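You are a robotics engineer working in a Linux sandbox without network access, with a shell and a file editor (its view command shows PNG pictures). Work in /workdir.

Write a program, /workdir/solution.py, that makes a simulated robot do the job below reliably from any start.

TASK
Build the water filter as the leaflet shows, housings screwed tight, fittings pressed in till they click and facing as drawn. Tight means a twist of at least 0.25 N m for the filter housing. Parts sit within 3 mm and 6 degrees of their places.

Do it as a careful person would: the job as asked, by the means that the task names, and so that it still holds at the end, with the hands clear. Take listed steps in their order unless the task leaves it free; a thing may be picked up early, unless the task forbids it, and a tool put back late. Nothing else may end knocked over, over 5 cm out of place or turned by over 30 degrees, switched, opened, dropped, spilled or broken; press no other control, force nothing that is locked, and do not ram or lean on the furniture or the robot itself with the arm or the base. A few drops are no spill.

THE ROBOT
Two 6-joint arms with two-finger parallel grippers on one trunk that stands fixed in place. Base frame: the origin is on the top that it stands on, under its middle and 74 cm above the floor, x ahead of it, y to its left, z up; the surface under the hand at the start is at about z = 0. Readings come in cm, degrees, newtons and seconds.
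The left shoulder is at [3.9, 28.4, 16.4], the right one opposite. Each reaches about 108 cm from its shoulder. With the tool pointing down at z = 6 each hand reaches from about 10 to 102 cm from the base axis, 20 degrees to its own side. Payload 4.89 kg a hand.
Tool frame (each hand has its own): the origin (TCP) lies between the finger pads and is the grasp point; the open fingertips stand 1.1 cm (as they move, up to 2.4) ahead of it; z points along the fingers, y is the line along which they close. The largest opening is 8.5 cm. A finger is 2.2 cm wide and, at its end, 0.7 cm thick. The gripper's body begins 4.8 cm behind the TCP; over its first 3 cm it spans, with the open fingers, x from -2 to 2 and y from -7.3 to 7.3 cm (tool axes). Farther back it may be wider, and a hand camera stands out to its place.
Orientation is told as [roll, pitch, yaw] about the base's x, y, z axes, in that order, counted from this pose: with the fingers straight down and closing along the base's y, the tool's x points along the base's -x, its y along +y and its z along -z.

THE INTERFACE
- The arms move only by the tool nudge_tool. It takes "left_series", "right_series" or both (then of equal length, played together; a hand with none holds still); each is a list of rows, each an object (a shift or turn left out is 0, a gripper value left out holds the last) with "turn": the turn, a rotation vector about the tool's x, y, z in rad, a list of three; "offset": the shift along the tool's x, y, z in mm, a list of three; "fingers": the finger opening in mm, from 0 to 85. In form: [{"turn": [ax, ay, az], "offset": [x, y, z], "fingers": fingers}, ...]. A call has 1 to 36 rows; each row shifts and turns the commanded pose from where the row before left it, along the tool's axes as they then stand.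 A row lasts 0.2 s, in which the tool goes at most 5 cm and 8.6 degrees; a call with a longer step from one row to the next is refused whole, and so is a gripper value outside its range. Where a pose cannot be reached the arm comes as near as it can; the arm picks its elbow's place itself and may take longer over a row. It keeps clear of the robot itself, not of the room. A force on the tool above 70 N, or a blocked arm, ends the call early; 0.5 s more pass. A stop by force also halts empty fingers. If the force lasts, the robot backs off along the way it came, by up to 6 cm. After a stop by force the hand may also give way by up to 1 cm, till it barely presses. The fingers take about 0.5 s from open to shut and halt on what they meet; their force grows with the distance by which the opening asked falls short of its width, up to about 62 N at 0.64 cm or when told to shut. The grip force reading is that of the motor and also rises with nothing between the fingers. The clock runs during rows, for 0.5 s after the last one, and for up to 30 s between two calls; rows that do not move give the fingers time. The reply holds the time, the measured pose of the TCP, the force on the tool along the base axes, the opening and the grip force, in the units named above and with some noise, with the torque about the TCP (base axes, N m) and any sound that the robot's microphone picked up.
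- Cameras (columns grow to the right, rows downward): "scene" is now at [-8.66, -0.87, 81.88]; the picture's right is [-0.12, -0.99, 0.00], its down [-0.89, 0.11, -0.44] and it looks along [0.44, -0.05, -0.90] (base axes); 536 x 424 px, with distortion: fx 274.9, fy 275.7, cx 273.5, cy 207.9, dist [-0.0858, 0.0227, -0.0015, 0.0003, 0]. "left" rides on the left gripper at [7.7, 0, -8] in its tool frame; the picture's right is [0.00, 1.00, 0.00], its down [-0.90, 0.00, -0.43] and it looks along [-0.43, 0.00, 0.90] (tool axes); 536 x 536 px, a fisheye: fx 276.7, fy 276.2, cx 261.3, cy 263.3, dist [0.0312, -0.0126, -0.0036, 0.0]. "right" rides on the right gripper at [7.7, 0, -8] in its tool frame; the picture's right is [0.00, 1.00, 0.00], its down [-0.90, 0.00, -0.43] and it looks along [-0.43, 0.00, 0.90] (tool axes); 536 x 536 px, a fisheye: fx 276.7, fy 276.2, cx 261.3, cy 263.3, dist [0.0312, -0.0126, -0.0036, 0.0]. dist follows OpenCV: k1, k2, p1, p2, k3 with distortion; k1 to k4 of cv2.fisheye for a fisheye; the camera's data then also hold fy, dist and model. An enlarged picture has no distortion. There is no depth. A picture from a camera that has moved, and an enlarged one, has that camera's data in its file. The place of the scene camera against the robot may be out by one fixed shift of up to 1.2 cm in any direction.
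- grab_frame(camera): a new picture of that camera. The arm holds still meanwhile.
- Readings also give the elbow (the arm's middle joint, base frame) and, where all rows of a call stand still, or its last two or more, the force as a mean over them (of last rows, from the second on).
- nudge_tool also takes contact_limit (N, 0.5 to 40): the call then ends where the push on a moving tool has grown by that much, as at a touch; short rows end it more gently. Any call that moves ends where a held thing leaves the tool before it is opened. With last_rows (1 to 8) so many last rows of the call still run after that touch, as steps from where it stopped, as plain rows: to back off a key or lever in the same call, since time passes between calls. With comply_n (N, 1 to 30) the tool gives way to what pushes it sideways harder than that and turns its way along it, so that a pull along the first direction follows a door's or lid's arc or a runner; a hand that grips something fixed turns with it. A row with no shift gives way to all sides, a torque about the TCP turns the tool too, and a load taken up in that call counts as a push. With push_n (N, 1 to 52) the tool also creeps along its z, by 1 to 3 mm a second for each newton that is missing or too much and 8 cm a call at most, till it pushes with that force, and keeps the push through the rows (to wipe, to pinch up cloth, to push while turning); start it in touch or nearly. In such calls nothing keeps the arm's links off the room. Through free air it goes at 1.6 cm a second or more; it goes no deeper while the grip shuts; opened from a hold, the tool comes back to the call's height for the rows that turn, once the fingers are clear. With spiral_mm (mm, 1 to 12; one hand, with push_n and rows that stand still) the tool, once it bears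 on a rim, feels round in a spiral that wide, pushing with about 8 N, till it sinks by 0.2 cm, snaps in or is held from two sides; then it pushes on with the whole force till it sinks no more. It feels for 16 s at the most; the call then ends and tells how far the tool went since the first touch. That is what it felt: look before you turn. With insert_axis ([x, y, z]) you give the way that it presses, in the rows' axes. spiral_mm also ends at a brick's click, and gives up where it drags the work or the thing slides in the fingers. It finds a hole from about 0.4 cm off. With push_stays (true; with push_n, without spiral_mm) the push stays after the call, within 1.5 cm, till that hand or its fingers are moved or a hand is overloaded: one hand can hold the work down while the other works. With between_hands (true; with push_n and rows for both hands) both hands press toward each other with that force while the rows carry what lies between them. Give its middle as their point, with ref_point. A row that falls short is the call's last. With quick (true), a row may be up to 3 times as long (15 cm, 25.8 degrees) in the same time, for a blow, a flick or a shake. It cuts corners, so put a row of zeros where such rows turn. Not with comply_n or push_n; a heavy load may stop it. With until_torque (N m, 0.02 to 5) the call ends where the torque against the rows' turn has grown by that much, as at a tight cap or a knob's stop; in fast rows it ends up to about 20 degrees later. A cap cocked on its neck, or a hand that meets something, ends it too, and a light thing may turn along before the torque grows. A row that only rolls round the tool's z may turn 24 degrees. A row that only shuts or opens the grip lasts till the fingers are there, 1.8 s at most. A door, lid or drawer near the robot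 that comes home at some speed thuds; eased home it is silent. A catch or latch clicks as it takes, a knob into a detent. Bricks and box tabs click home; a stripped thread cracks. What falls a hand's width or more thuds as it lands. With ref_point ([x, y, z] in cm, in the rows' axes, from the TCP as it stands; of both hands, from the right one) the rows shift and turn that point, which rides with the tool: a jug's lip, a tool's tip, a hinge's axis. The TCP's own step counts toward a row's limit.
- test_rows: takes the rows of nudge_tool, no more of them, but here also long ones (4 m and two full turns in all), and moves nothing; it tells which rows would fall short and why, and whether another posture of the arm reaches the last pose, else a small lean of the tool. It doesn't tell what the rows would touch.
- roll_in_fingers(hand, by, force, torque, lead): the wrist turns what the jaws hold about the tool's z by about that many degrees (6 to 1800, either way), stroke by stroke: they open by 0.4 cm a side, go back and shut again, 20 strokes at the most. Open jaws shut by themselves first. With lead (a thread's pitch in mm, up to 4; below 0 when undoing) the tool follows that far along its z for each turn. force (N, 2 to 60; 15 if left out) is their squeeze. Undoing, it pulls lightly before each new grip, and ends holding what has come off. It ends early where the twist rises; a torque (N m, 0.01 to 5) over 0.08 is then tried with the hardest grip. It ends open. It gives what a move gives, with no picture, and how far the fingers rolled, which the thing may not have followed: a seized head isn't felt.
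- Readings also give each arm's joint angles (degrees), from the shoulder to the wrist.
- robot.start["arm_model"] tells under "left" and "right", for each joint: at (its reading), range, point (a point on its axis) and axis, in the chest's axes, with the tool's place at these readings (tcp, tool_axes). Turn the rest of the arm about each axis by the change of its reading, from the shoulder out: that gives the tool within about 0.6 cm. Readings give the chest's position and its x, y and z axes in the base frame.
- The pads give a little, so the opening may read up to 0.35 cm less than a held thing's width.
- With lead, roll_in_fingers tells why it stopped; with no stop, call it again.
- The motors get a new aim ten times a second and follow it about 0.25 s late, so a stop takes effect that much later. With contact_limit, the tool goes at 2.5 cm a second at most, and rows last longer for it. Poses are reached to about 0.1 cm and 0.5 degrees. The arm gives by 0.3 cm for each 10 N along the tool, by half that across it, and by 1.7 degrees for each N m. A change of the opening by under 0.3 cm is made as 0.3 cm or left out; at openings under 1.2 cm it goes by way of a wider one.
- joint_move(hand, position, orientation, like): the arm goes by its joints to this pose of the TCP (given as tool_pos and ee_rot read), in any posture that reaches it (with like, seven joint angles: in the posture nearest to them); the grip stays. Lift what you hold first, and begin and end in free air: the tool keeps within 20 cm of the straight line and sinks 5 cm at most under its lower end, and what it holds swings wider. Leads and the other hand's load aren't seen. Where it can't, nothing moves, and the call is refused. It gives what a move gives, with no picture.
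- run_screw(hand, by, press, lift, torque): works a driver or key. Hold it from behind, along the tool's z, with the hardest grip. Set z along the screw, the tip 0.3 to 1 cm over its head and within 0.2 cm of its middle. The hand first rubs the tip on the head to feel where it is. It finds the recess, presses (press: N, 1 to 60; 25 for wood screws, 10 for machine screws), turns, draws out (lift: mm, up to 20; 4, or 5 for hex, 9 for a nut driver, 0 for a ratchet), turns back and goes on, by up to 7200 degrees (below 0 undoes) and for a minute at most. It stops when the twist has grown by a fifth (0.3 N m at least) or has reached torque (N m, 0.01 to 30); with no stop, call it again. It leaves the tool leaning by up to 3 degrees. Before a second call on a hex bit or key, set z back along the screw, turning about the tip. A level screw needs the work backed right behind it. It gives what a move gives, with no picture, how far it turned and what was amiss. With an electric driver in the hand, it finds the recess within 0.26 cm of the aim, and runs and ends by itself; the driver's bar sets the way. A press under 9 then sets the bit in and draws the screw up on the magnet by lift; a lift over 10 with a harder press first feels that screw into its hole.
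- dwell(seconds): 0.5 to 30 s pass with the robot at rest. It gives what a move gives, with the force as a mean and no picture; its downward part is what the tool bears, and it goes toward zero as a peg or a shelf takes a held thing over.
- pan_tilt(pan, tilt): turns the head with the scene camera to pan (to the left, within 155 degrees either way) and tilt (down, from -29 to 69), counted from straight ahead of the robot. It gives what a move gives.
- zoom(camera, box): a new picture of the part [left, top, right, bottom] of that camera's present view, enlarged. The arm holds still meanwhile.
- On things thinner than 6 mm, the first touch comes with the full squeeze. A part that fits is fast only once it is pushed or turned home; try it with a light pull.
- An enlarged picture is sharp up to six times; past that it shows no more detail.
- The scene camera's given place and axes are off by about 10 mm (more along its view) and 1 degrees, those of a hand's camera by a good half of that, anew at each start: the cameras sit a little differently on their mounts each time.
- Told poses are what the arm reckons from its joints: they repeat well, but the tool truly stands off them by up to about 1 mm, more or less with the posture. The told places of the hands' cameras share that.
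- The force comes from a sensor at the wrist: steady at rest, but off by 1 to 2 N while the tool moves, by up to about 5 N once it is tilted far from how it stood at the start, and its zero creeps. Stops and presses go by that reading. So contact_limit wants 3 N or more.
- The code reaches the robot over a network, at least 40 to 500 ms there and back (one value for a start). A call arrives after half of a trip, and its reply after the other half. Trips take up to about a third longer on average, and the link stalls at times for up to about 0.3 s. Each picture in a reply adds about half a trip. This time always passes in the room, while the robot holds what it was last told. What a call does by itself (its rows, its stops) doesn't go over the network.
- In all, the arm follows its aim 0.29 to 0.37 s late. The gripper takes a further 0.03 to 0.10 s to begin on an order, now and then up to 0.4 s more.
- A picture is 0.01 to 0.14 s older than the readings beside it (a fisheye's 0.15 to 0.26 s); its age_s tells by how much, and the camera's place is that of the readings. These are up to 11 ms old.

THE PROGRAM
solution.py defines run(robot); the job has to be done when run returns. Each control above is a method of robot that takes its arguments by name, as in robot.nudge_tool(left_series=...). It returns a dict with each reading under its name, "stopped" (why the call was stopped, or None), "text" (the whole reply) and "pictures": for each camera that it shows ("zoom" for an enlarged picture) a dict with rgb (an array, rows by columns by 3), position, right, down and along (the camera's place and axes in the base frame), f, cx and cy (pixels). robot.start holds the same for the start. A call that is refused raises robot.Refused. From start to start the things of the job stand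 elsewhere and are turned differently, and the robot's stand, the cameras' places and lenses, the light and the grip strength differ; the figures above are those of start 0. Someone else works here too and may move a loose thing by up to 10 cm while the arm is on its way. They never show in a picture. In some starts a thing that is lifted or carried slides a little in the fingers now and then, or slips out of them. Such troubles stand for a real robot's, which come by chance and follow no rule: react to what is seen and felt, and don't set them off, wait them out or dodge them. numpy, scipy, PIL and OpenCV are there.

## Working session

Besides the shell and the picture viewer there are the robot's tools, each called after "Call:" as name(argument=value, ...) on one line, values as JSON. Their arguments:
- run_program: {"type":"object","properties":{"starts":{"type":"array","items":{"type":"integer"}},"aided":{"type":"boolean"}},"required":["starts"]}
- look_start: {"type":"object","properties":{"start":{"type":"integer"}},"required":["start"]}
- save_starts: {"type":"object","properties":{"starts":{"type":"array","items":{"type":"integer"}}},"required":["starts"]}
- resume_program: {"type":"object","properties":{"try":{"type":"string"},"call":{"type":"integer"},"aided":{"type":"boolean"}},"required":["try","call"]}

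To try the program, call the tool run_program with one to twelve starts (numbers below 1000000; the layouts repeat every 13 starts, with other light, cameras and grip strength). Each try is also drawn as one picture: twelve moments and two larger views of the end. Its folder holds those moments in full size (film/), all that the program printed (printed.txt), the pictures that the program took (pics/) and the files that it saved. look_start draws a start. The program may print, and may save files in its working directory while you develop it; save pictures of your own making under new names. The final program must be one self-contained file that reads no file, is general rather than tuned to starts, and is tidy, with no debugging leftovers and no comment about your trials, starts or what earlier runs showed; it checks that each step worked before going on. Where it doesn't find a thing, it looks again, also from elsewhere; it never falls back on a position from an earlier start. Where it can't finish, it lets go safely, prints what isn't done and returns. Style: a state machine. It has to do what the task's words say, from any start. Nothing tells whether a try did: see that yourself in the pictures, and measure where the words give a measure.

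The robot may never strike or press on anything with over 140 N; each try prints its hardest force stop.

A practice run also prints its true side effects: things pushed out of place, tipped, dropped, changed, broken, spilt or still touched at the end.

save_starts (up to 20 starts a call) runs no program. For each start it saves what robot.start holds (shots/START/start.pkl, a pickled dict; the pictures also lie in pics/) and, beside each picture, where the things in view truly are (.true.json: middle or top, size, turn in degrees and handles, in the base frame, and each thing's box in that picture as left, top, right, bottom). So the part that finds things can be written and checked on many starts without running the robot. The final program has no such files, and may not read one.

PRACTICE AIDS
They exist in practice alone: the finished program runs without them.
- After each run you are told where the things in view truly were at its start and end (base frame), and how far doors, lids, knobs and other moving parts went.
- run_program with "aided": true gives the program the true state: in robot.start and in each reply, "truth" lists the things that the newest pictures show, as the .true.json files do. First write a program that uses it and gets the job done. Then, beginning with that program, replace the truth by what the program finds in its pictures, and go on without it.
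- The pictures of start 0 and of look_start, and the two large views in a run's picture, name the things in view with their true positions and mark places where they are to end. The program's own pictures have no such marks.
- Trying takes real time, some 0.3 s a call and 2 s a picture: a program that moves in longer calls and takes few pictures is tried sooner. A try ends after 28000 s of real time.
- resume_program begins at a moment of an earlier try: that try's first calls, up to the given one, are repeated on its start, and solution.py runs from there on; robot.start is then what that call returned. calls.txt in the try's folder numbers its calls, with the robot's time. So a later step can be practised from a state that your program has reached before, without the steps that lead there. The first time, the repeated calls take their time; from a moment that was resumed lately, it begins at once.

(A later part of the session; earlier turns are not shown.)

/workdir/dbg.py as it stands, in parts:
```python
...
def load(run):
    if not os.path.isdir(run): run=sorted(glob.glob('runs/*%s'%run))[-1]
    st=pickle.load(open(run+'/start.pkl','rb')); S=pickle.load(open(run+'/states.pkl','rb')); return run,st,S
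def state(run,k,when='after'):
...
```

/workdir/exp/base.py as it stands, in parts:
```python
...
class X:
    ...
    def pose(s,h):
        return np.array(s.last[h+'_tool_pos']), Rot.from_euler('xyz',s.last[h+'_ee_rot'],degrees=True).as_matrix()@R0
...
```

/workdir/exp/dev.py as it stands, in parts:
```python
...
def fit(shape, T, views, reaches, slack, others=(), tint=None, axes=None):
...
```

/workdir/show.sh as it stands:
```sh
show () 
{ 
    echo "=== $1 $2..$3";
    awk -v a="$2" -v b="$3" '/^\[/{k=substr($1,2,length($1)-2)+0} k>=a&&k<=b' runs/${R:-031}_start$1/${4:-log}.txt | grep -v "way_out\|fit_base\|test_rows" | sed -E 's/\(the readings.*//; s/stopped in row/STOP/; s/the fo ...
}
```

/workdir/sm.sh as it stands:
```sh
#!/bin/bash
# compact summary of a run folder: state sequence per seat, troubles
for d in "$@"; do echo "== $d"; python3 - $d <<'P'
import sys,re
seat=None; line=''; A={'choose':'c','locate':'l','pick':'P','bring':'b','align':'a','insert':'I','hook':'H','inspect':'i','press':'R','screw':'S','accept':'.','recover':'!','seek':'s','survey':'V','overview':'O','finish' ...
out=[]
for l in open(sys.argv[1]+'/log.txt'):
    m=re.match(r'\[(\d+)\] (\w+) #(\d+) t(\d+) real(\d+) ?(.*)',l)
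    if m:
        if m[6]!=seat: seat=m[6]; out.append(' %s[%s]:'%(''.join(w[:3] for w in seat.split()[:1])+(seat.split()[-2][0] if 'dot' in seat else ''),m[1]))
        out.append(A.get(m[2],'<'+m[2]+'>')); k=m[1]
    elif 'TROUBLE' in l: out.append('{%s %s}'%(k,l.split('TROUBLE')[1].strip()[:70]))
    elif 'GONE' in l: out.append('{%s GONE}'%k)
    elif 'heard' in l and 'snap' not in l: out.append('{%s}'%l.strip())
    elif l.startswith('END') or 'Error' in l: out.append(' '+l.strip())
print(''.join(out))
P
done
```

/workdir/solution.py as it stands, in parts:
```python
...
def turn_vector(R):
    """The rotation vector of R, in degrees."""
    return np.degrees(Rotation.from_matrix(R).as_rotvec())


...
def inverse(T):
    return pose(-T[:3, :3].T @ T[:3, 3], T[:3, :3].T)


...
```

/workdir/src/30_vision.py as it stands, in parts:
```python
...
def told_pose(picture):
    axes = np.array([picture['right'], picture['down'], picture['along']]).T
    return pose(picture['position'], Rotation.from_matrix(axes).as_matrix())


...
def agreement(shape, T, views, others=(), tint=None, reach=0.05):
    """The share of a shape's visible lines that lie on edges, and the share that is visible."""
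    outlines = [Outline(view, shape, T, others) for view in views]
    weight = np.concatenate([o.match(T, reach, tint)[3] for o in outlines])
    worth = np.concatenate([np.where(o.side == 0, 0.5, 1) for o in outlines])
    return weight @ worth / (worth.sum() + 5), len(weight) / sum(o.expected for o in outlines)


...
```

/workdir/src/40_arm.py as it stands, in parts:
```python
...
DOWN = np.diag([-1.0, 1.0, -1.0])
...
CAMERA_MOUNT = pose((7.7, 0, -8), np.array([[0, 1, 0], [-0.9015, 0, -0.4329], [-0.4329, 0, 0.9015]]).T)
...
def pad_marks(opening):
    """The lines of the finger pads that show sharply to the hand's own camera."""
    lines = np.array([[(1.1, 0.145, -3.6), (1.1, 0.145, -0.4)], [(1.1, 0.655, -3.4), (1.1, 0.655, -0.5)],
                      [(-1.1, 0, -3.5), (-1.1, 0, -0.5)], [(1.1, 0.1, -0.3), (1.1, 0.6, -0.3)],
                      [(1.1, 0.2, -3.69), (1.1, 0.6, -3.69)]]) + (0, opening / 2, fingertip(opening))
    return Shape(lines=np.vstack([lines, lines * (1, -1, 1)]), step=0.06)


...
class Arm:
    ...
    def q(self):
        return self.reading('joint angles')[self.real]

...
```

```bash
cd /workdir; ./sm.sh runs/033_start8[3567]; export R=033; source show.sh; show 87 26 60 log 190
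```

```text
== runs/033_start83
 gasw[0]:OVsclPbaHriRi. gasb[14]:clPbaHriRi. gasg[26]:clPbaHriRi. whiw[38]:clPbaIri. blab[48]:clPbaIri. greg[58]:clPbaIri. pluw[68]:clPbaIuri. plub[79]:clPbaIuri. plug[90]:clPbaIuri. houw[101]:clPbaIriS. houb[112]:clPbaIriS. houg[123]:clPbaIriS. gau[134]:clPbaIrclPbaIurilssclP{156 there is no way to take the part}!clP{160 there is no way to take the part}!clP{164 there is no way to take the part}!clP{168 there is no way to take the part}!clP{172 there is no way to take the part}!clP{176 there is no way to take the part}!clP{180 there is no way to take the part}!F END todo 5 troubles 7 t1578 real2436
== runs/033_start85
 gasw[0]:OVsclPbaHriRi. gasb[14]:clPbaHriRi. gasg[26]:clPb{heard thud #178}{30 the move ended early: stopped in row 9 (left hand): the held thing lef}!s{32 GONE}sclP{36 the fingers did not shut on the part as planned}!clP{40 the fingers did not shut on the part as planned}!clP{44 the fingers did not shut on the part as planned}!clPbaHriRi. whiw[57]:clPbaIri. blab[67]:clPbaIri. greg[77]:clPbaIri. pluw[87]:clPbaIuri. plub[98]:clssclPbaIuri. plug[113]:clPbaIrclPbaIuri. houw[131]:clPbaIriS. houb[142]:clPbaIriS. houg[153]:clPbaIriS. gau[164]:clPbaIrclPbaIrclPbaIuri. elb[189]:clPb{heard thud #934}{193 the move ended early: stopped in row 11 (right hand): the held thing l}!ssssssclPbaIrclPbaIrclPbaIuri. kno[225]:clPbaIuri. col[236]:clPbaIriRi. spo[248]:clPbaIuri. [259]:F END todo 0 troubles 5 t2186 real3290
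== runs/033_start86
 gasw[0]:OVsclPbaHriRi. gasb[14]:clPbaHriRi. gasg[26]:clPbaHriRi. whiw[38]:clPbaIri. blab[48]:clPbaIri. greg[58]:clPbaIri. pluw[68]:clPbaIuri. plub[79]:clPbaIuri. plug[90]:clPbaIuri. houw[101]:clPbaIriS. houb[112]:clPbaIriS. houg[123]:clPbaIrclPbaIriS. gau[141]:clPbaIrclPbaIrclPbaIuri. elb[166]:clPbaIrclPbaIrclPbaIrclPbaIrclPbaIrclPbaIrclPbaIrclPbaIrclPbaIrclPbaIrclPbaIrclPbaIrclPbaIrclPbaIrclPbaIrclPbaIrcF END todo 4 troubles 0 t2009 real2842
== runs/033_start87
 gasw[0]:OVsssclPbaHriRi. gasb[16]:clPb{20 the move ended early: stopped in row 4 (left hand): the held thing lef}!ilssclPbaHriRi. gasg[37]:clP{40 there is no way to take the part}!clP{44 there is no way to take the part}!clP{48 there is no way to take the part}!clP{52 there is no way to take the part}!clP{56 there is no way to take the part}!clP{60 there is no way to take the part}!clP{64 there is no way to take the part}!clP{68 there is no way to take the part} END todo 15 troubles 9 t561 real1150
=== 87 26..60
[26] choose #172 t306 real812 gasket at the black dot
      first_move gasket n5 1.98 left w0.72 gcost0.00 lean0 open2.3 -> gasket at the black dot lean0 
      first_move gasket n2 None 
[27] locate #172 t306 real812 gasket at the black dot
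      detect ['gasket'] any=(False,)
          gasket 0.82 [29.28 36.36  1.8 ] t0.0 y-0 | true [29.2, 36.3, 2.1] t0 y-90.0 err [ 0.08  0.06 -0.05] 
[28] pick #180 t321 real827 gasket at the black dot
      first_move gasket n5 2.00 left w0.72 gcost0.00 lean0 open2.3 -> gasket at the black dot lean0 
      fit in pick moved [ 0.05 -0.07  0.  ] [-0.  0. -0.] agree 0.81 vis 0.77 0.81 | true [29.2, 36.3, 2.1] t0 y-90.0 err [ 0.13 -0.01 -0.05]
      measure_grip 0.79 d[-0.09  0.04  0.05] r[ 0.1 -3.1 -0.2] w0.66 at [29.39 36.27  4.98] t2.8 y-105 | true [29.3, 36.3, 5.3] t1 y-91.0 err [ 0.1  -0.02 -0.07] 
[29] bring #190 t336 real843 gasket at the black dot
      first_move gasket n2 1.18 left w0.72 gcost0.00 lean6 open0.7 -> gasket at the black dot lean3 
      measure_grip 0.82 d[-0.12  0.05  0.06] r[ 0.2 -2.8 -0.2] w0.66 at [26.37 -2.68  6.55] t0.2 y-99 | true [26.3, -2.6, 6.9] t2 y-85.0 err [ 0.07 -0.08 -0.1 ] 
[30] align #195 t344 real855 gasket at the black dot
      measure_grip 0.84 d[-0.07  0.04  0.  ] r[ 0.2 -1.1 -0.2] w0.66 at [26.3  -2.54  5.48] t1.8 y-99 | true [26.2, -2.5, 5.7] t2 y-85.0 err [ 0.1  -0.04  0.03] 
      refit moved [ 0.11 -0.09  0.  ] score 0.82 vis 0.53 
[31] hook #199 t348 real862 gasket at the black dot
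[32] release #202 t354 real869 gasket at the black dot
      release at [26.38 -2.72  4.83] t5.0 y-99 height 1.63 
[33] inspect #204 t356 real872 gasket at the black dot
      follow_base True 0.86 [26.35 -2.68  0.  ] t0.0 y-39 | true [26.2, -2.7] y-38.0 
      seen 0.85 [26.47 -2.7   4.74] t4.8 y-39 off [ 0.13 -0.02  1.54] yawerr 0.0 | true [26.3, -2.7, 5.0] t5 y-84.0 err [ 0.15 -0.   -0.01]
[34] press #208 t359 real877 gasket at the black dot
      refit moved [ 0.03 -0.03  0.  ] score 0.81 vis 0.58 
      press pressed True 
[35] inspect #216 t371 real889 gasket at the black dot
      follow_base True 0.88 [26.35 -2.69  0.  ] t0.0 y-39 | true [26.2, -2.7] y-38.0 
      seen 0.90 [26.43 -2.68  3.31] t0.7 y-39 off [0.07 0.01 0.1 ] yawerr 0.0 | true [26.3, -2.7, 3.5] t0 y-84.0 err [0.13 0.02 0.06]
[36] accept #220 t374 real894 gasket at the black dot
[37] sight #220 t374 real894 gasket at the green dot
      follow_base True 0.89 [26.34 -2.64  0.  ] t0.0 y-39 | true [26.2, -2.7] y-38.0 
[38] choose #226 t381 real900 gasket at the green dot
[39] locate #226 t381 real900 gasket at the green dot
      detect ['gasket'] any=(False,)
          gasket 0.87 [9.62 5.18 1.84] t41.8 y180 | true [9.3, 5.2, 2.0] t42 y122.0 err [0.16 0.02 0.03] 
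[40] pick #235 t390 real912 gasket at the green dot
      first_move gasket n4 None 
      first_move gasket n72 None (4.0s)
      first_move gasket n72 None (3.8s)
  !!! TROUBLE there is no way to take the part
[41] recover #235 t390 real921 gasket at the green dot
[42] choose #238 t404 real931 gasket at the green dot
[43] locate #238 t404 real931 gasket at the green dot
      detect ['gasket'] any=(False,)
          gasket 0.84 [9.63 5.17 1.82] t41.7 y180 | true [9.3, 5.2, 2.0] t42 y122.0 err [0.17 0.02 0.01] 
[44] pick #247 t413 real942 gasket at the green dot
      first_move gasket n4 None 
      first_move gasket n72 None (3.8s)
      first_move gasket n72 None (3.8s)
  !!! TROUBLE there is no way to take the part
[45] recover #247 t413 real950 gasket at the green dot
[46] choose #250 t427 real961 gasket at the green dot
[47] locate #250 t427 real961 gasket at the green dot
      detect ['gasket'] any=(False,)
          gasket 0.86 [9.62 5.17 1.84] t41.7 y180 | true [9.3, 5.2, 2.0] t42 y122.0 err [0.16 0.02 0.03] 
[48] pick #259 t437 real975 gasket at the green dot
      first_move gasket n4 None 
      first_move gasket n72 None (3.8s)
      first_move gasket n72 None (3.9s)
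  !!! TROUBLE there is no way to take the part
[49] recover #259 t437 real983 gasket at the green dot
[50] choose #262 t451 real993 gasket at the green dot
[51] locate #262 t451 real993 gasket at the green dot
      detect ['gasket'] any=(False,)
          gasket 0.86 [9.63 5.18 1.88] t41.9 y180 | true [9.3, 5.2, 2.0] t42 y122.0 err [0.17 0.03 0.06] 
[52] pick #271 t462 real1006 gasket at the green dot
      first_move gasket n4 None 
      first_move gasket n72 None (3.9s)
      first_move gasket n72 None (3.9s)
  !!! TROUBLE there is no way to take the part
[53] recover #271 t462 real1015 gasket at the green dot
[54] choose #274 t477 real1025 gasket at the green dot
[55] locate #274 t477 real1025 gasket at the green dot
      detect ['gasket'] any=(False,)
          gasket 0.86 [9.63 5.18 1.89] t41.8 y180 | true [9.3, 5.2, 2.0] t42 y122.0 err [0.17 0.03 0.07] 
[56] pick #283 t489 real1043 gasket at the green dot
      first_move gasket n4 None 
      first_move gasket n72 None (4.1s)
      first_move gasket n72 None (3.9s)
  !!! TROUBLE there is no way to take the part
[57] recover #283 t489 real1052 gasket at the green dot
[58] choose #286 t504 real1063 gasket at the green dot
[59] locate #286 t504 real1063 gasket at the green dot
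      detect ['gasket'] any=(False,)
          gasket 0.86 [9.66 5.17 1.88] t41.9 y180 | true [9.3, 5.2, 2.0] t42 y122.0 err [0.21 0.02 0.06] 
[60] pick #295 t514 real1076 gasket at the green dot
      first_move gasket n4 None 
      first_move gasket n72 None (3.9s)
      first_move gasket n72 None (3.8s)
  !!! TROUBLE there is no way to take the part
```

```bash
cd /workdir; export R=033; source show.sh; show 87 19 25 log 190; show 87 20 20 detail 200; python3 dbg.py 033_start87 39
```

```text
=== 87 19..25
[19] pick #135 t252 real750 gasket at the black dot
      first_move gasket n5 1.93 left w0.72 gcost0.00 lean0 open2.3 -> gasket at the black dot lean0 
      fit in pick moved [0.04 0.04 0.  ] [ 0. -0. -0.] agree 0.83 vis 0.76 0.83 | true [29.2, 20.7, 2.1] t0 y-90.0 err [ 0.04  0.08 -0.05]
      measure_grip 0.83 d[-0.01  0.05 -0.18] r[-0.2 -1.   0. ] w0.66 at [29.26 20.82  5.11] t0.9 y180 | true [29.2, 20.8, 5.2] t0 y-92.0 err [0.05 0.02 0.16] 
[20] bring #145 t267 real769 gasket at the black dot
      first_move gasket n2 1.74 left w0.72 gcost0.00 lean0 open0.7 -> gasket at the black dot lean1 
  !!! TROUBLE the move ended early: STOP 4 (left hand): the held thing left the tool; the commanded pose is now the measured one
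[21] recover #148 t274 real777 gasket at the black dot
[22] inspect #151 t279 real781 gasket at the black dot
      follow_base True 0.87 [26.26 -2.62  0.  ] t0.0 y-39 | true [26.2, -2.7] y-38.0 
      seen 0.12 [26.26 -2.62  3.2 ] t0.0 y-39 off [ 0. -0. -0.] yawerr 0.0 | true [19.6, 2.5, 3.5] t0 y-84.0 err [ 6.66 -5.12 -0.05]
[23] locate #155 t281 real785 gasket at the black dot
      detect ['gasket'] any=(False,) 
      detect ['gasket'] any=(True,) 
[24] seek #163 t292 real796 gasket at the black dot
      detect ['gasket'] any=(False,) 
      detect ['gasket'] any=(True,)
          gasket 0.76 [9.33 5.32 1.9 ] t41.0 y180 | true [9.3, 5.2, 2.0] t42 y121.0 err [-0.13  0.16  0.08] 
[25] seek #172 t306 real812 gasket at the black dot
=== 87 20..20
[20] bring #145 t267 real769 gasket at the black dot
      first_move gasket n2 1.74 left w0.72 gcost0.00 lean0 open0.7 -> gasket at the black dot lean1 
   #147 nudge l n5  f -> [27.2, 0.89, 11.36] [-0.1, 0.5, 2.7] w0.66 g56 F[-0.4, 0.7, -0.7] M[-0.14, -0.04, 0.01]  
   #148 nudge l n4 {'contact_limit': 12} f -> [26.57, -4.97, 8.86] [0.0, 0.7, 6.4] w0.00 g45 F[-0.4, 0.2, -0.8] M[-0.05, -0.08, 0.01] STOP 4 (left hand): the held thing left the tool; the commanded po
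  !!! TROUBLE the move ended early: STOP 4 (left hand): the held thing left the tool; the commanded pose is now the measured one
```

View /workdir/v/a.png

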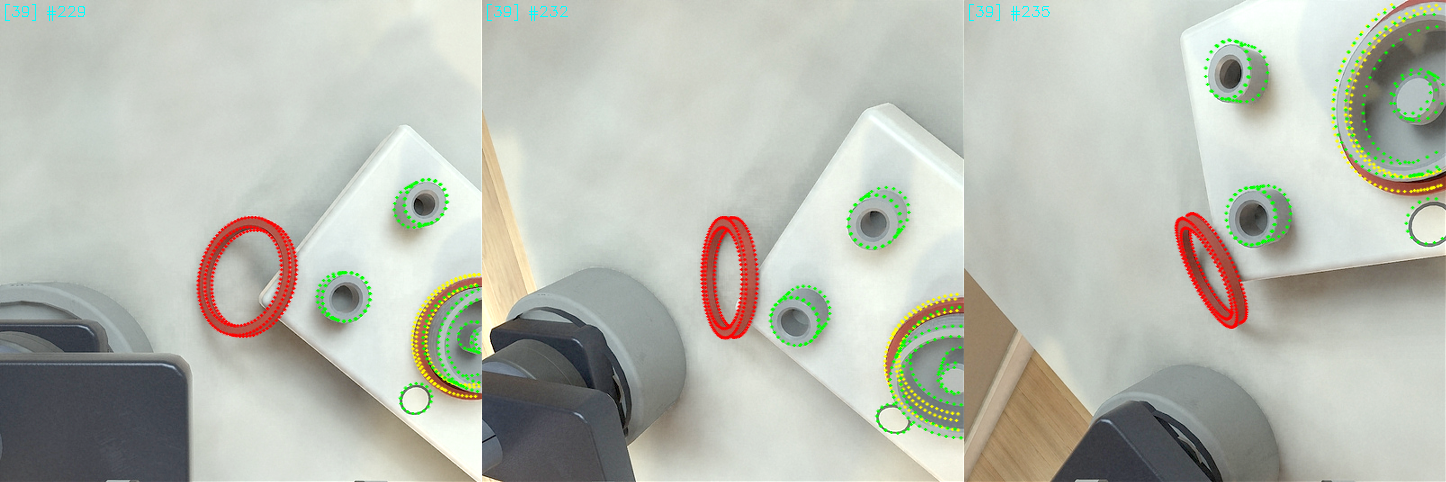

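```bash
cd /workdir; export R=033; source show.sh; show 83 135 156 log 190; show 83 147 149 detail 210
```

```text
=== 83 135..156
[135] choose #680 t1182 real1993 gauge
[136] locate #680 t1182 real1993 gauge
      detect ['gauge'] any=(False,)
          gauge 0.78 [ 32.94 -32.33   1.86] t90.2 y54 | true [32.6, -35.4, 1.9] t90 y-8.0 err [-0.08  0.06 -0.06] (3.6s)
[137] pick #689 t1198 real2008 gauge
      first_move gauge n269 4.73 right w3.78 gcost0.72 lean45 open5.4 -> holder lean50 
      fit in pick moved [0.15 0.08 0.  ] [-0.   0.  -0.1] agree 0.90 vis 0.83 0.90 | true [32.6, -35.4, 1.9] t90 y-8.0 err [ 0.07  0.14 -0.06]
      measure_grip 0.90 d[-0.01  0.07  0.11] r[ 0.1 -1.5 -0.1] w3.79 at [ 33.15 -32.2    4.99] t89.0 y-65 | true [32.7, -35.3, 5.1] t90 y-8.0 err [ 0.03  0.09 -0.05] 
[138] bring #701 t1231 real2031 gauge
      first_move gauge n10 3.02 right w3.78 gcost0.00 lean45 open3.8 -> holder lean49 
      measure_grip 0.84 d[-0.15  0.09  0.05] r[ 0.2 -0.9 -0.1] w3.79 at [ 30.06 -34.98   4.2 ] t0.6 y117 | true [30.2, -35.0, 7.2] t1 y-153.0 err [-0.17  0.04  0.05] 
[139] align #704 t1238 real2038 gauge
      measure_grip 0.86 d[-0.16  0.08  0.04] r[ 0.2 -1.  -0.1] w3.79 at [ 30.13 -35.09   3.05] t0.5 y117 | true [30.3, -35.1, 6.1] t1 y-153.0 err [-0.19  0.03 -0.01] 
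      refit moved [-0.09  0.05 -0.03] score 0.69 vis 0.78 
[140] insert #709 t1245 real2044 gauge
[141] release #710 t1248 real2048 gauge
      release at [ 30.06 -34.97   1.41] t0.5 y117 height 0.01 
[142] choose #712 t1252 real2050 gauge
[143] locate #712 t1252 real2050 gauge
      detect ['gauge'] any=(False,)
          gauge 0.72 [ 30.58 -34.74   1.42] t6.8 y116 | true [30.2, -35.1, 4.4] t0 y-153.0 err [0.06 0.19 0.04] (3.7s)
[144] pick #721 t1267 real2065 gauge
      first_move gauge n6 1.24 right w1.70 gcost0.13 lean7 open3.3 -> gauge lean0 
      fit in pick moved [-0.1   0.08 -0.  ] [-0.  -0.   0.5] agree 0.89 vis 0.95 0.80 | true [30.2, -35.1, 4.4] t0 y-153.0 err [-0.03  0.27  0.04]
      measure_grip 0.40 d[-0.18  0.02  0.04] r[ 0.1 -0.8 -0.5] w1.80 at [ 30.57 -34.62   4.6 ] t7.3 y117 | true [30.1, -34.9, 7.6] t0 y-154.0 err [0.13 0.09 0.02] 
[145] bring #731 t1291 real2082 gauge
      first_move gauge n2 1.01 right w1.70 gcost0.00 lean7 open1.7 -> gauge lean1 
      measure_grip 0.41 d[-0.13  0.02  0.04] r[ 0.  -0.1 -0.5] w1.80 at [46.   -2.94 15.23] t0.6 y110 | true [45.9, -3.0, 18.3] t7 y-160.0 err [ 0.13  0.06 -0.02] 
[146] align #735 t1296 real2091 gauge
      measure_grip 0.64 d[-1.61  0.03  1.17] r[  0.2 -11.3  -0.5] w1.80 at [47.35 -2.51  4.07] t10.5 y110 | true [45.9, -3.1, 8.3] t7 y-160.0 err [ 0.93  0.4  -1.24] 
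      refit moved [-0.04  0.13 -0.  ] score 0.31 vis 0.02 
      measure_grip 0.60 d[-1.61  0.05  1.19] r[  0.3 -11.4  -0.4] w1.80 at [46.11 -2.76  5.08] t0.3 y110 | true [45.4, -3.1, 9.5] t18 y-160.0 err [ 0.7   0.34 -1.38] 
      refit moved [0.03 0.01 0.01] score 0.63 vis 0.24 
[147] insert #740 t1307 real2102 gauge
[148] push #741 t1312 real2105 gauge
[149] release #744 t1316 real2115 gauge
      release at [46.23 -2.59  3.42] t0.4 y110 height 0.00 
[150] inspect #746 t1320 real2119 gauge
      follow_base True 0.84 [31.94 -5.55  0.01] t0.0 y-160 | true [32.0, -5.7] y-160.0 
      seen 0.20 [46.18 -2.8   3.41] t0.0 y116 off [-0. -0.  0.] yawerr 5.1 | true [53.3, 5.3, 1.5] t68 y-84.0 err [-7.12 -8.1   4.96]
[151] locate #750 t1324 real2123 gauge
      detect ['gauge'] any=(False,) (3.4s)
      detect ['gauge'] any=(True,) (4.7s)
[152] seek #759 t1338 real2142 gauge
      detect ['gauge'] any=(False,) (5.5s)
      detect ['gauge'] any=(True,)
          gauge 0.69 [52.83  8.28  0.35] t70.9 y6 | true [53.3, 5.3, 1.5] t68 y-84.0 err [-0.17  0.12 -0.16] (54.2s)
[153] seek #768 t1358 real2220 gauge
[154] choose #768 t1358 real2220 gauge
[155] locate #768 t1358 real2220 gauge
      detect ['gauge'] any=(False,)
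          gauge 0.66 [53.    8.03  0.29] t68.4 y-174 | true [53.3, 5.3, 1.5] t68 y-84.0 err [-0.02 -0.09 -0.09] (3.1s)
[156] pick #779 t1406 real2252 gauge
      first_move gauge n132 None 
      first_move gauge n134 None 
      first_move gauge n148 None 
  !!! TROUBLE there is no way to take the part
=== 83 147..149
[147] insert #740 t1307 real2102 gauge
   #741 nudge r n11 {'contact_limit': 5} f -> [46.0, -2.8, 10.58] [0.1, 11.0, 19.9] w1.80 g52 F[0.3, -0.5, -0.2] M[0.07, 0.0, -0.01]  
[148] push #741 t1312 real2105 gauge
   #742 nudge r n7 {'contact_limit': 25} f -> [46.06, -2.79, 9.73] [0.0, 11.2, 19.9] w1.80 g52 F[-2.3, -2.0, 11.1] M[-0.02, 0.17, 0.02]  
   #743 nudge r n1 {'contact_limit': 40} f -> [46.06, -2.78, 9.73] [0.0, 11.2, 19.9] w1.80 g51 F[-1.9, -1.9, 10.7] M[-0.04, 0.23, 0.02]  
   #744 nudge r n1  f -> [46.09, -2.69, 9.73] [0.0, 11.0, 19.9] w1.80 g52 F[0.4, -0.9, 0.7] M[0.09, 0.01, 0.01]  
[149] release #744 t1316 real2115 gauge
   #745 nudge r n1  f25.0 -> [46.08, -2.69, 9.72] [0.1, 11.0, 19.9] w2.45 g0 F[0.2, -0.4, 0.4] M[0.06, 0.0, 0.03]  
   #746 nudge r n6  f -> [46.87, -2.36, 14.02] [0.1, 11.0, 19.9] w2.45 g0 F[0.0, -0.6, -0.4] M[0.07, -0.01, -0.01]  
      release at [46.23 -2.59  3.42] t0.4 y110 height 0.00 
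```

```bash
cd /workdir; export R=033; source show.sh; show 86 167 198 log 175 | grep -v "measure_grip\|fit in\|detect\|choose"
```

```text
=== 86 167..198
[168] locate #801 t1349 real2165 elbow
          elbow 0.85 [ 33.29 -17.34   1.93] t88.7 y116 | true [31.0, -17.3, 1.9] t90 y-64.0 err [-0.05 -0.04 -0.01] (2.5s)
[169] pick #810 t1360 real2177 elbow
      first_move elbow n362 5.83 right w4.08 gcost0.20 lean5 open5.7 -> table lean0 (2.3s)
[170] bring #821 t1388 real2203 elbow
      first_move elbow n98 5.34 right w4.08 gcost0.00 lean5 open4.1 -> table lean1 
[171] align #825 t1401 real2219 elbow
[172] insert #827 t1404 real2222 elbow
[173] release #828 t1406 real2224 elbow
      release at [48.39 -3.86  1.  ] t90.1 y120 height 0.00 
[175] locate #830 t1409 real2227 elbow
          elbow 0.79 [48.34 -3.63  0.97] t90.1 y122 | true [46.0, -3.8, 0.9] t90 y-59.0 err [ 0.01 -0.05 -0.03] 
[176] pick #839 t1418 real2237 elbow
      first_move elbow n243 5.76 right w4.08 gcost0.20 lean5 open5.7 -> table lean0 
[177] bring #848 t1435 real2252 elbow
      first_move elbow n98 5.35 right w4.08 gcost0.00 lean5 open4.1 -> table lean0 
[178] align #851 t1439 real2258 elbow
[179] insert #852 t1441 real2260 elbow
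[180] release #853 t1443 real2262 elbow
      release at [48.41 -3.75  1.01] t90.1 y120 height 0.01 
[182] locate #855 t1446 real2264 elbow
          elbow 0.80 [48.31 -3.45  0.92] t88.6 y122 | true [46.0, -3.6, 0.9] t90 y-59.0 err [-0.03 -0.06 -0.01] (2.3s)
[183] pick #864 t1455 real2276 elbow
      first_move elbow n483 5.64 right w4.08 gcost0.20 lean5 open5.7 -> table lean0 (3.4s)
[184] bring #875 t1476 real2296 elbow
      first_move elbow n98 5.35 right w4.08 gcost0.00 lean5 open4.1 -> table lean1 
[185] align #878 t1479 real2302 elbow
[186] insert #879 t1482 real2305 elbow
[187] release #880 t1484 real2307 elbow
      release at [48.32 -3.87  1.  ] t89.9 y120 height 0.00 
[189] locate #882 t1487 real2309 elbow
          elbow 0.81 [48.3  -3.69  0.94] t88.9 y121 | true [46.0, -3.8, 0.9] t90 y-60.0 err [-0.03 -0.07 -0.02] (2.0s)
[190] pick #891 t1496 real2319 elbow
      first_move elbow n399 5.69 right w4.08 gcost0.20 lean6 open5.7 -> table lean0 (2.8s)
[191] bring #903 t1518 real2339 elbow
      first_move elbow n98 5.35 right w4.08 gcost0.00 lean5 open4.1 -> table lean1 
[192] align #906 t1522 real2345 elbow
[193] insert #908 t1525 real2348 elbow
[194] release #909 t1527 real2350 elbow
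      release at [48.26 -3.95  1.  ] t89.8 y120 height 0.00 
[196] locate #911 t1530 real2352 elbow
          elbow 0.78 [48.23 -3.72  0.99] t90.1 y121 | true [45.9, -3.9, 0.9] t90 y-60.0 err [-0.01 -0.01 -0.  ] (2.1s)
[197] pick #920 t1539 real2364 elbow
      first_move elbow n293 5.71 right w4.08 gcost0.20 lean5 open5.7 -> table lean0 (2.5s)
[198] bring #930 t1558 real2383 elbow
      first_move elbow n98 5.34 right w4.08 gcost0.00 lean5 open4.1 -> table lean0 
```

```bash
cd /workdir; C=4 S=0.7 python3 dbg.py 033_start83 143 144 145 146 155
```

```text
(no output)
```

View /workdir/v/a.png

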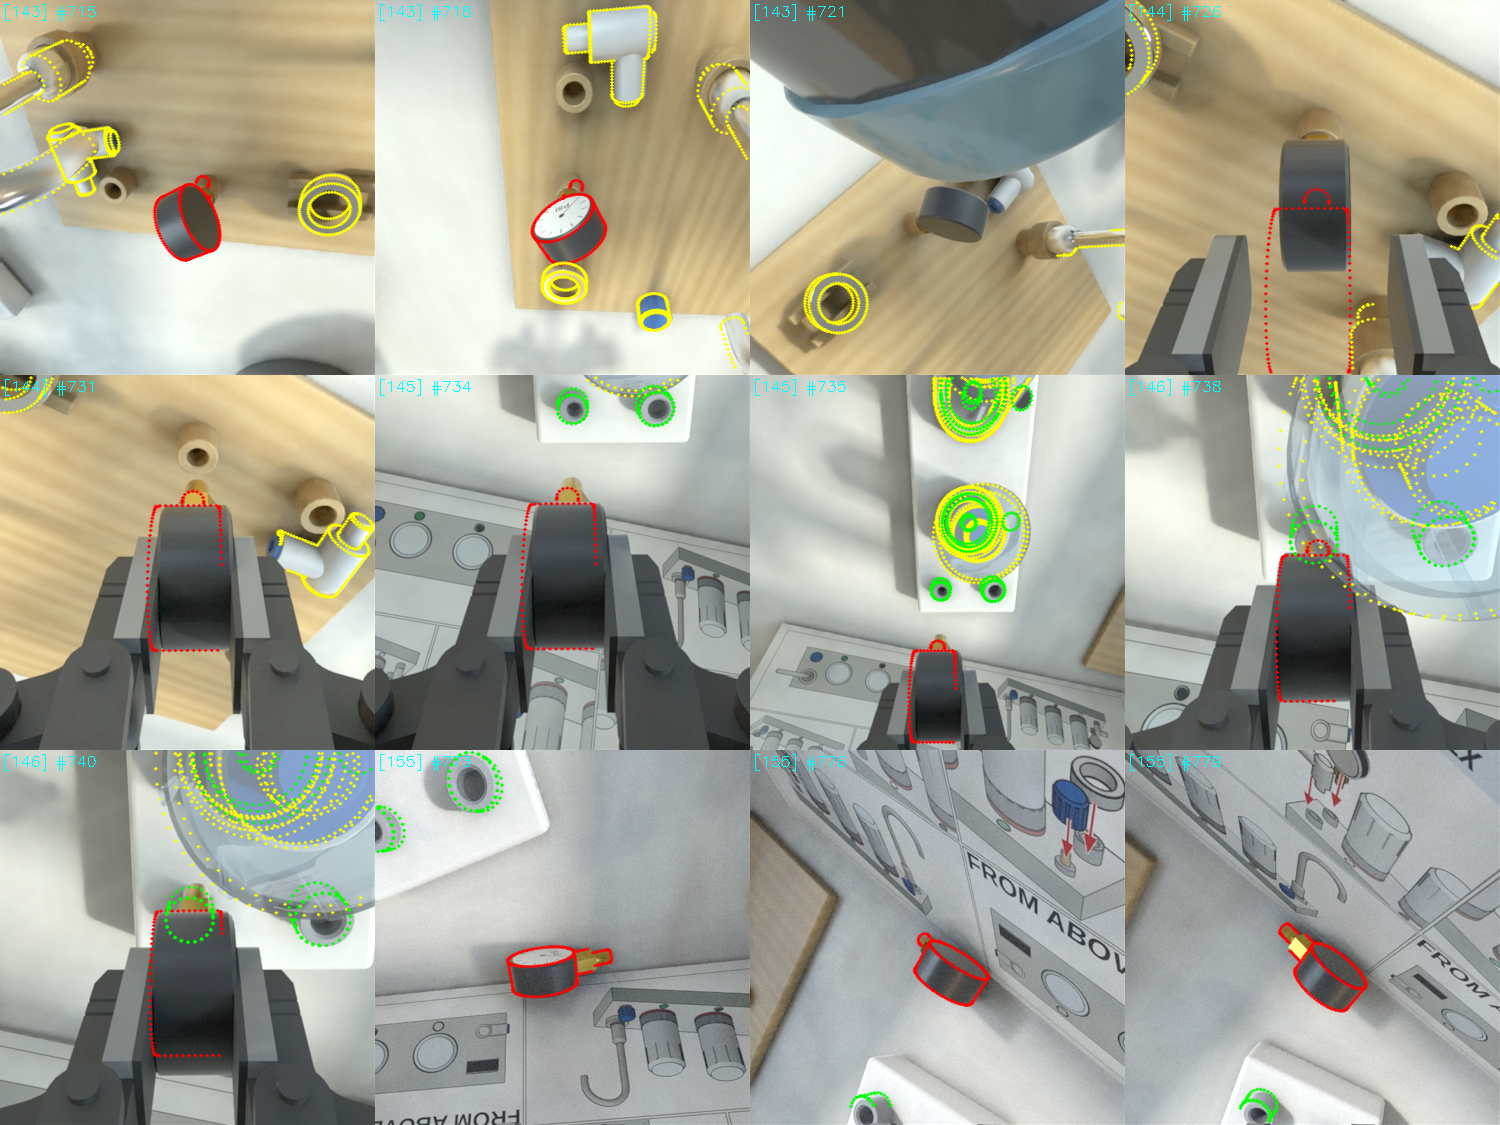

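```bash
cd /workdir; grep -h "calibrate" runs/033_start*/log.txt | cut -c1-200; cat > t47.py <<'E'
from dbg import *
np.set_printoptions(suppress=True,precision=2)
# where do the pads show in in-hand pictures, against the model?
for run in sys.argv[1:]:
    run,st,S=load(run); out={'left':[],'right':[]}
    for k,s in enumerate(S):
        if s['name']=='pick' and len(s['pics'])==2:
            b,V=state(run,k)
            for v in V:
                v.robot_pieces=[]; pads=pad_marks(v.w)
                c=[fit(pads,v.tool@pose((0,y,0)),[v],[.08,.05,.03],(.1,.3,.1,.1,.1,.5),axes=v.tool[:3,:3]) for y in(-.2,-.1,0,.1,.2)]
                T=max(c,key=lambda T:agreement(pads,T,[v],reach=.02)[0]); out[b.hand.side].append('%.1f:%+.2f(%.1f)'%(v.w,(inverse(v.tool)@T)[1,3],agreement(pads,T,[v],reach=.02)[0]))
    print(run)
    for h in out: print(' ',h,' '.join(out[h]))
E
python3 t47.py 033_start83 033_start88
```

```text
      calibrate left q0.86 base [31.86 -1.04 -0.01] t0.0 y-142 | true [31.8, -1.1] y-142.0 fix [ 0.12 -0.13 -0.28] [0.06 0.62 0.54] 
      calibrate right q0.82 base [31.68 -1.1  -0.  ] t0.0 y-142 | true [31.8, -1.1] y-142.0 fix [ 0.32 -0.33  0.77] [0.26 0.05 0.33] 
      calibrate left q0.84 base [25.37 -2.22 -0.01] t0.0 y-146 | true [25.4, -2.2] y-146.0 fix [ 0.17 -0.4  -0.4 ] [-0.29 -0.08 -0.1 ] 
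      calibrate right q0.79 base [25.43 -2.29 -0.01] t0.0 y-147 | true [25.4, -2.2] y-146.0 fix [ 0.54  0.21 -0.03] [-0.08  0.39  0.13] 
      calibrate left q0.79 base [32.12 -5.8   0.01] t0.0 y-160 | true [32.2, -5.8] y-160.0 fix [ 0.3  -0.07  0.23] [ 0.18 -0.32 -0.11] 
      calibrate right q0.77 base [32.05 -5.61  0.01] t0.0 y-160 | true [32.2, -5.8] y-160.0 fix [ 0.45 -0.2   0.35] [-0.53  0.   -0.13] (2.4s)
      calibrate left q0.85 base [25.21 -6.22 -0.  ] t0.0 y161 | true [25.2, -6.2] y161.0 fix [-0.08  0.34 -0.81] [0.5  0.16 0.22] 
      calibrate right q0.85 base [25.35 -6.18 -0.01] t0.0 y161 | true [25.2, -6.2] y161.0 fix [ 0.12 -0.44 -0.67] [ 0.02 -0.06 -0.95] 
      calibrate left q0.77 base [25.64 -0.17 -0.  ] t0.0 y-179 | true [25.7, -0.1] y-179.0 fix [-0.02 -0.01 -1.4 ] [ 0.02 -0.38  0.33] 
      calibrate right q0.77 base [25.54 -0.12 -0.  ] t0.0 y-178 | true [25.7, -0.1] y-179.0 fix [ 0.33  0.5  -0.06] [ 0.12 -0.14 -1.41] (2.0s)
      calibrate left q0.77 base [31.36  5.34  0.  ] t0.0 y19 | true [31.3, 5.4] y19.0 fix [ 0.29 -1.04  0.68] [-0.5  -0.46 -0.08] 
      calibrate right q0.77 base [31.28  5.29 -0.  ] t0.0 y19 | true [31.3, 5.4] y19.0 fix [-0.18 -0.32 -0.46] [-0.01 -0.16 -0.37] 
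      calibrate left q0.83 base [26.28 -2.63  0.  ] t0.0 y-39 | true [26.2, -2.7] y-38.0 fix [-0.23  0.02  0.3 ] [ 0.34 -0.46 -0.  ] 
      calibrate right q0.77 base [26.13 -2.56  0.  ] t0.0 y-39 | true [26.2, -2.7] y-38.0 fix [ 0.37 -0.13  0.72] [-0.09 -0.39 -0.09] 
      calibrate left q0.82 base [32.05 -1.57 -0.01] t0.0 y-20 | true [32.0, -1.6] y-20.0 fix [-0.45  0.3  -0.4 ] [-0.04  0.    0.44] 
      calibrate right q0.83 base [31.81 -1.56 -0.  ] t0.0 y-20 | true [32.0, -1.6] y-20.0 fix [ 1.15 -0.2   1.06] [-0.24  0.37 -0.48] (2.3s)
      calibrate left q0.84 base [23.93 -3.06 -0.  ] t0.0 y22 | true [23.9, -3.1] y22.0 fix [ 0.14  0.14 -0.66] [-0.28  0.31  0.27] (2.0s)
      calibrate right q0.84 base [23.81 -3.14 -0.  ] t0.0 y22 | true [23.9, -3.1] y22.0 fix [-0.21 -0.01 -0.78] [ 0.32 -0.22 -0.55] 
runs/033_start83
  left 2.3:-0.02(0.9) 0.7:-0.03(0.6) 2.3:+0.08(0.9) 0.7:+0.10(0.6) 2.3:+0.08(0.9) 0.7:+0.05(0.7) 4.8:+0.01(0.9) 3.4:+0.01(0.8) 4.9:-0.00(0.9) 3.3:-0.00(0.8) 4.9:+0.02(0.9) 3.4:+0.01(0.8) 3.2:+0.08(0.9) 1.6:+0.17(0.7) 3.2:+0.01(0.9) 1.6:+0.11(0.7) 3.2:+0.02(0.9) 1.6:+0.12(0.7)
  right 6.9:+0.25(0.9) 5.3:+0.23(0.9) 6.9:+0.12(0.9) 5.5:+0.10(0.9) 7.0:+0.11(0.9) 5.5:+0.12(0.9) 5.4:+0.12(0.9) 3.8:+0.08(0.8) 3.3:+0.24(0.9) 1.8:+0.26(0.5)
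runs/033_start88
  left 2.3:-0.07(0.9) 0.6:-0.01(0.6) 2.3:-0.06(0.9) 0.6:-0.03(0.6) 2.3:-0.14(0.9) 0.7:-0.15(0.7) 4.8:-0.11(0.9) 3.3:-0.13(0.8) 4.9:+0.01(0.9) 3.3:-0.00(0.8) 4.9:-0.04(0.9) 3.3:-0.03(0.8) 3.2:-0.03(0.9) 1.6:+0.03(0.7) 3.2:-0.07(0.9) 1.6:-0.18(0.7) 3.2:-0.03(0.9) 1.6:+0.04(0.7) 5.8:-0.08(0.9) 4.2:-0.08(0.8)
  right 6.9:+0.16(0.9) 5.5:+0.14(0.9) 7.0:+0.03(0.9) 5.3:-0.00(0.9) 6.9:+0.12(0.9) 5.4:+0.10(0.9) 6.9:+0.08(0.9) 5.4:+0.04(0.9) 5.4:+0.23(0.9) 3.8:+0.15(0.7) 3.3:+0.05(0.6) 1.8:+0.13(0.6) 5.8:+0.13(0.9) 4.1:+0.08(0.8) 3.6:-0.00(0.7) 2.0:+0.06(0.6) 4.0:+0.24(0.8) 2.6:+0.19(0.7) 5.0:+0.24(0.8) 3.3:+0.19(0.8) 2.7:-0.01(0.9) 1.0:-0.07(0.8)
```

```bash
cd /workdir; python3 - <<'E'
from dbg import *
np.set_printoptions(suppress=True,precision=3,linewidth=200)
run,st,S=load('033_start88')
for k,s in enumerate(S):
    if s['name']=='pick' and len(s['pics'])==2 and s['after']['hand']=='right':
        b,V=state(run,k)
        for v in V:
            v.robot_pieces=[]; pads=pad_marks(v.w)
            c=[fit(pads,v.tool@pose((0,y,0)),[v],[.08,.05,.03],(.2,.3,.3,.1,.1,.5),axes=v.tool[:3,:3]) for y in(-.2,-.1,0,.1,.2)]
            T=max(c,key=lambda T:agreement(pads,T,[v],reach=.02)[0])
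            M=inverse(v.tool@CAMERA_MOUNT)@v.told
            print(k,v.n,'w%.1f'%v.w,(inverse(v.tool)@T)[:3,3].round(2),'told-mount',M[:3,3].round(2),turn_vector(M[:3,:3]).round(2),'f %.0f c'%v.f,v.middle.round(),'q',b.hand.q.round())
E
```

```text
104 461 w6.9 [ 0.2   0.15 -0.07] told-mount [ 0.03 -0.12 -0.01] [0.26 0.08 0.04] f 473 c [322. 259.] q [-14.  -5. 128. 123.  90. -30.]
104 465 w5.5 [0.02 0.14 0.05] told-mount [ 0.06 -0.09 -0.01] [0.25 0.01 0.02] f 368 c [330. 180.] q [-14.  -5. 128. 123.  90. -30.]
115 538 w7.0 [ 0.07  0.03 -0.09] told-mount [-0.09 -0.    0.01] [ 0.24  0.01 -0.12] f 503 c [320. 185.] q [ 27.  17. 119. 113. 130. 124.]
115 543 w5.3 [ 0.02 -0.   -0.03] told-mount [-0.08 -0.01 -0.01] [ 0.22 -0.09 -0.1 ] f 353 c [331.  89.] q [ 27.  17. 119. 113. 130. 124.]
126 609 w6.9 [-0.03  0.12 -0.14] told-mount [0.01 0.1  0.06] [ 0.06  0.01 -0.01] f 410 c [325. 107.] q [-30.  18. 109. 113.  79. 162.]
126 614 w5.4 [-0.17  0.1   0.06] told-mount [0.03 0.07 0.1 ] [ 0.04 -0.04  0.04] f 186 c [398. 137.] q [-30.  18. 109. 113.  79. 162.]
133 638 w6.9 [ 0.16  0.07 -0.17] told-mount [-0.05 -0.03 -0.1 ] [ 0.34  0.06 -0.03] f 499 c [319. 182.] q [ 61.   8. 143. 151. 135.  91.]
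133 644 w5.4 [ 0.05  0.04 -0.04] told-mount [-0.06 -0.06 -0.06] [ 0.31  0.05 -0.02] f 356 c [331.  92.] q [ 61.   8. 143. 151. 135.  91.]
144 714 w5.4 [ 0.08  0.23 -0.03] told-mount [ 0.1  -0.06  0.05] [ 0.18  0.04 -0.11] f 660 c [288. 198.] q [ 19.  15. 118.  92. 111. -22.]
144 720 w3.8 [-0.16  0.14  0.15] told-mount [ 0.06 -0.05  0.05] [ 0.19  0.1  -0.05] f 560 c [293. 119.] q [ 19.  15. 118.  92. 111. -22.]
151 748 w3.3 [ 0.22  0.17 -0.16] told-mount [ 0.06 -0.1  -0.04] [0.27 0.   0.04] f 686 c [340. 224.] q [-25. -31. 149. 118.  90. -45.]
151 755 w1.8 [-0.15  0.12  0.12] told-mount [ 0.07 -0.06 -0.02] [0.29 0.01 0.04] f 559 c [346. 121.] q [-25. -31. 149. 118.  90. -45.]
169 826 w5.8 [ 0.13  0.13 -0.02] told-mount [ 0.02 -0.09  0.03] [0.28 0.05 0.02] f 736 c [346. 206.] q [ 36.  30.  94. 102.  69.  31.]
169 832 w4.1 [0.01 0.08 0.08] told-mount [-0.   -0.1   0.02] [0.28 0.04 0.03] f 635 c [357. 108.] q [ 36.  30.  94. 102.  69.  31.]
176 858 w3.6 [ 0.23  0.11 -0.13] told-mount [-0.01 -0.12 -0.04] [ 0.3   0.04 -0.04] f 717 c [345. 249.] q [-11. -26. 149. 123.  90. -12.]
176 863 w2.0 [-0.14  0.05  0.13] told-mount [-0.   -0.08 -0.03] [0.26 0.04 0.04] f 622 c [356. 154.] q [-11. -26. 149. 123.  90. -12.]
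187 899 w4.0 [ 0.04  0.24 -0.16] told-mount [0.11 0.04 0.02] [0.13 0.08 0.05] f 964 c [362. 150.] q [ -26.   -7.  144.  142.   96. -133.]
187 906 w2.6 [-0.23  0.18  0.06] told-mount [0.09 0.04 0.03] [0.11 0.11 0.06] f 866 c [380.  30.] q [ -26.   -7.  144.  142.   96. -133.]
198 941 w5.0 [ 0.03  0.24 -0.11] told-mount [0.12 0.01 0.03] [0.09 0.08 0.09] f 864 c [356. 169.] q [ -40.  -26.  152.  125.   90. -130.]
198 946 w3.3 [-0.08  0.19  0.03] told-mount [ 0.08 -0.02  0.01] [0.09 0.12 0.01] f 762 c [370.  56.] q [ -40.  -26.  152.  125.   90. -130.]
210 990 w2.7 [ 0.11 -0.01 -0.15] told-mount [-0.11 -0.02  0.01] [ 0.21 -0.06 -0.03] f 423 c [307. 249.] q [ -7. -20. 130. 109.  90.  81.]
210 996 w1.0 [-0.19 -0.08  0.1 ] told-mount [-0.11 -0.02  0.01] [ 0.19 -0.14 -0.1 ] f 290 c [322. 161.] q [ -7. -20. 130. 109.  90.  81.]
```

```bash
cd /workdir; python3 - <<'E'
from dbg import *
np.set_printoptions(suppress=True,precision=3,linewidth=200)
for r in ('033_start88','033_start83'):
  run,st,S=load(r)
  for side in('left','right'):
    rows=[]
    for s in S:
        for p in s['pics']:
            if p['cam']==side:
                R=p['readings']; tool=pose(R[side+'_tool_pos'],Rotation.from_euler('xyz',R[side+'_ee_rot'],True).as_matrix()@DOWN); told=told_pose(p['pic'])
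                A=tool@CAMERA_MOUNT; rows.append((tool,told,told[:3,3]-A[:3,3],turn_vector(told[:3,:3]@A[:3,:3].T),R[side+'_joint angles']))
    d=np.array([x[2] for x in rows]); w=np.array([x[3] for x in rows])
    print(r,side,len(rows),'world d mean',d.mean(0),'sd',d.std(0),'rot mean',w.mean(0),'sd',w.std(0))
    dl=np.array([x[0][:3,:3].T@x[2] for x in rows]); wl=np.array([x[0][:3,:3].T@x[3] for x in rows]); print('    tool frame d',dl.mean(0),dl.std(0),'rot',wl.mean(0),wl.std(0))
    if r.endswith('88'):
      for x in rows[::12]: print('      ',x[0][:3,3].round(),x[2].round(2),x[3].round(2),np.round(x[4]))
E
```

```text
033_start88 left 123 world d mean [ 0.076 -0.009  0.048] sd [0.018 0.017 0.017] rot mean [ 0.053  0.186 -0.002] sd [0.108 0.112 0.038]
    tool frame d [-0.039  0.005 -0.046] [0.049 0.05  0.02 ] rot [-0.002  0.219  0.   ] [0.081 0.08  0.043]
       [39. -2. 36.] [ 0.1  -0.02  0.05] [ 0.07  0.32 -0.05] [36. 10.  0. 76. 76. 83. 35.]
       [24.  4.  9.] [ 0.1  -0.02  0.07] [0.07 0.29 0.03] [ 46.   1.   0. 129. 129.  89.  41.]
       [29. 20.  7.] [0.07 0.   0.03] [ 0.05  0.31 -0.03] [ 19. -14.   0. 145. 132.  90.  19.]
       [35. 33. 18.] [ 0.09 -0.    0.04] [ 0.03  0.24 -0.02] [ -8. -19.   0. 129.  98.  92.  -8.]
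       [28.  5. 21.] [ 0.06 -0.02  0.02] [-0.1   0.29 -0.  ] [ 33. -10.   0. 119. 107.  78.  78.]
       [27. -3. 21.] [0.08 0.01 0.05] [-0.08  0.2   0.02] [ 60.   3.   0. 110. 117. 112. 103.]
       [45. -3. 21.] [ 0.06 -0.01  0.08] [ 0.16 -0.06 -0.03] [  29.   20.    0.   85.   90.   73. -110.]
       [44. 33. 18.] [ 0.05 -0.03  0.05] [ 0.2   0.24 -0.01] [ -1.  -7.   0. 120. 105.  99. -45.]
       [46. 36. 18.] [0.1  0.01 0.05] [ 0.01  0.28 -0.05] [-14. -19.   0. 140. 142.  85. -13.]
       [51. 28.  7.] [0.07 0.   0.04] [ 0.1   0.23 -0.07] [  1.  12.   0. 119. 124.  90. -47.]
       [30.  8. 17.] [ 0.05 -0.03  0.05] [ 0.07 -0.09 -0.04] [  41.  -10.    0.  130.  130.   98. -140.]
033_start88 right 127 world d mean [-0.1    0.006 -0.02 ] sd [0.016 0.018 0.015] rot mean [0.037 0.137 0.003] sd [0.099 0.131 0.05 ]
    tool frame d [ 0.    -0.005  0.021] [0.079 0.061 0.029] rot [-0.002  0.181  0.004] [0.068 0.099 0.048]
       [38. -2. 36.] [-0.1  -0.01 -0.02] [-0.    0.27  0.01] [33.  6.  0. 81. 76. 83. 33.]
       [24.  1. 24.] [-0.09  0.02 -0.03] [ 0.01  0.29 -0.04] [ 51.  -4.   0. 110. 106.  90.  40.]
       [ 44. -25.   8.] [-0.08  0.01 -0.  ] [ 0.22  0.13 -0.05] [ 27.  17.   0. 119. 113. 130. 124.]
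       [ 57. -52.   8.] [-0.11  0.02  0.01] [-0.02 -0.06  0.  ] [-31.  19.   0. 107. 112.  79. 162.]
       [43. -7. 17.] [-0.09 -0.01 -0.02] [0.14 0.28 0.03] [13. 17.  0. 99. 82. 59. 38.]
       [ 30. -47.  20.] [-0.08 -0.01 -0.01] [-0.   -0.07 -0.12] [-58. -27.   0. 130.  76.  79. 126.]
       [ 31. -29.  17.] [-0.1   0.03 -0.04] [-0.04  0.    0.01] [   9.  -33.    0.  141.  115.  100. -126.]
       [17.  1. 20.] [-0.09  0.02 -0.01] [ 0.07  0.24 -0.04] [ 58.  -6.   0. 118. 113.  90.  77.]
       [44. -9. 18.] [-0.1   0.05 -0.01] [-0.15  0.02  0.02] [ 26.   5.   0. 110. 114.  91. -90.]
       [46. -4. 18.] [-0.09  0.02  0.  ] [-0.01  0.28 -0.03] [ 29.  11.   0. 104. 113.  90.   3.]
       [ 39. -33.  19.] [-0.11  0.01 -0.02] [0.18 0.17 0.03] [ -7. -20.   0. 130. 109.  90.  81.]
033_start83 left 136 world d mean [ 0.04  -0.074  0.058] sd [0.018 0.016 0.018] rot mean [0.078 0.144 0.052] sd [0.101 0.091 0.044]
    tool frame d [-0.04  -0.038 -0.057] [0.048 0.047 0.024] rot [-0.018  0.202 -0.05 ] [0.053 0.047 0.033]
033_start83 right 70 world d mean [-0.053  0.105 -0.023] sd [0.018 0.019 0.017] rot mean [0.039 0.05  0.062] sd [0.102 0.121 0.056]
    tool frame d [-0.013  0.006  0.033] [0.071 0.079 0.052] rot [ 0.001  0.16  -0.048] [0.061 0.058 0.031]
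```

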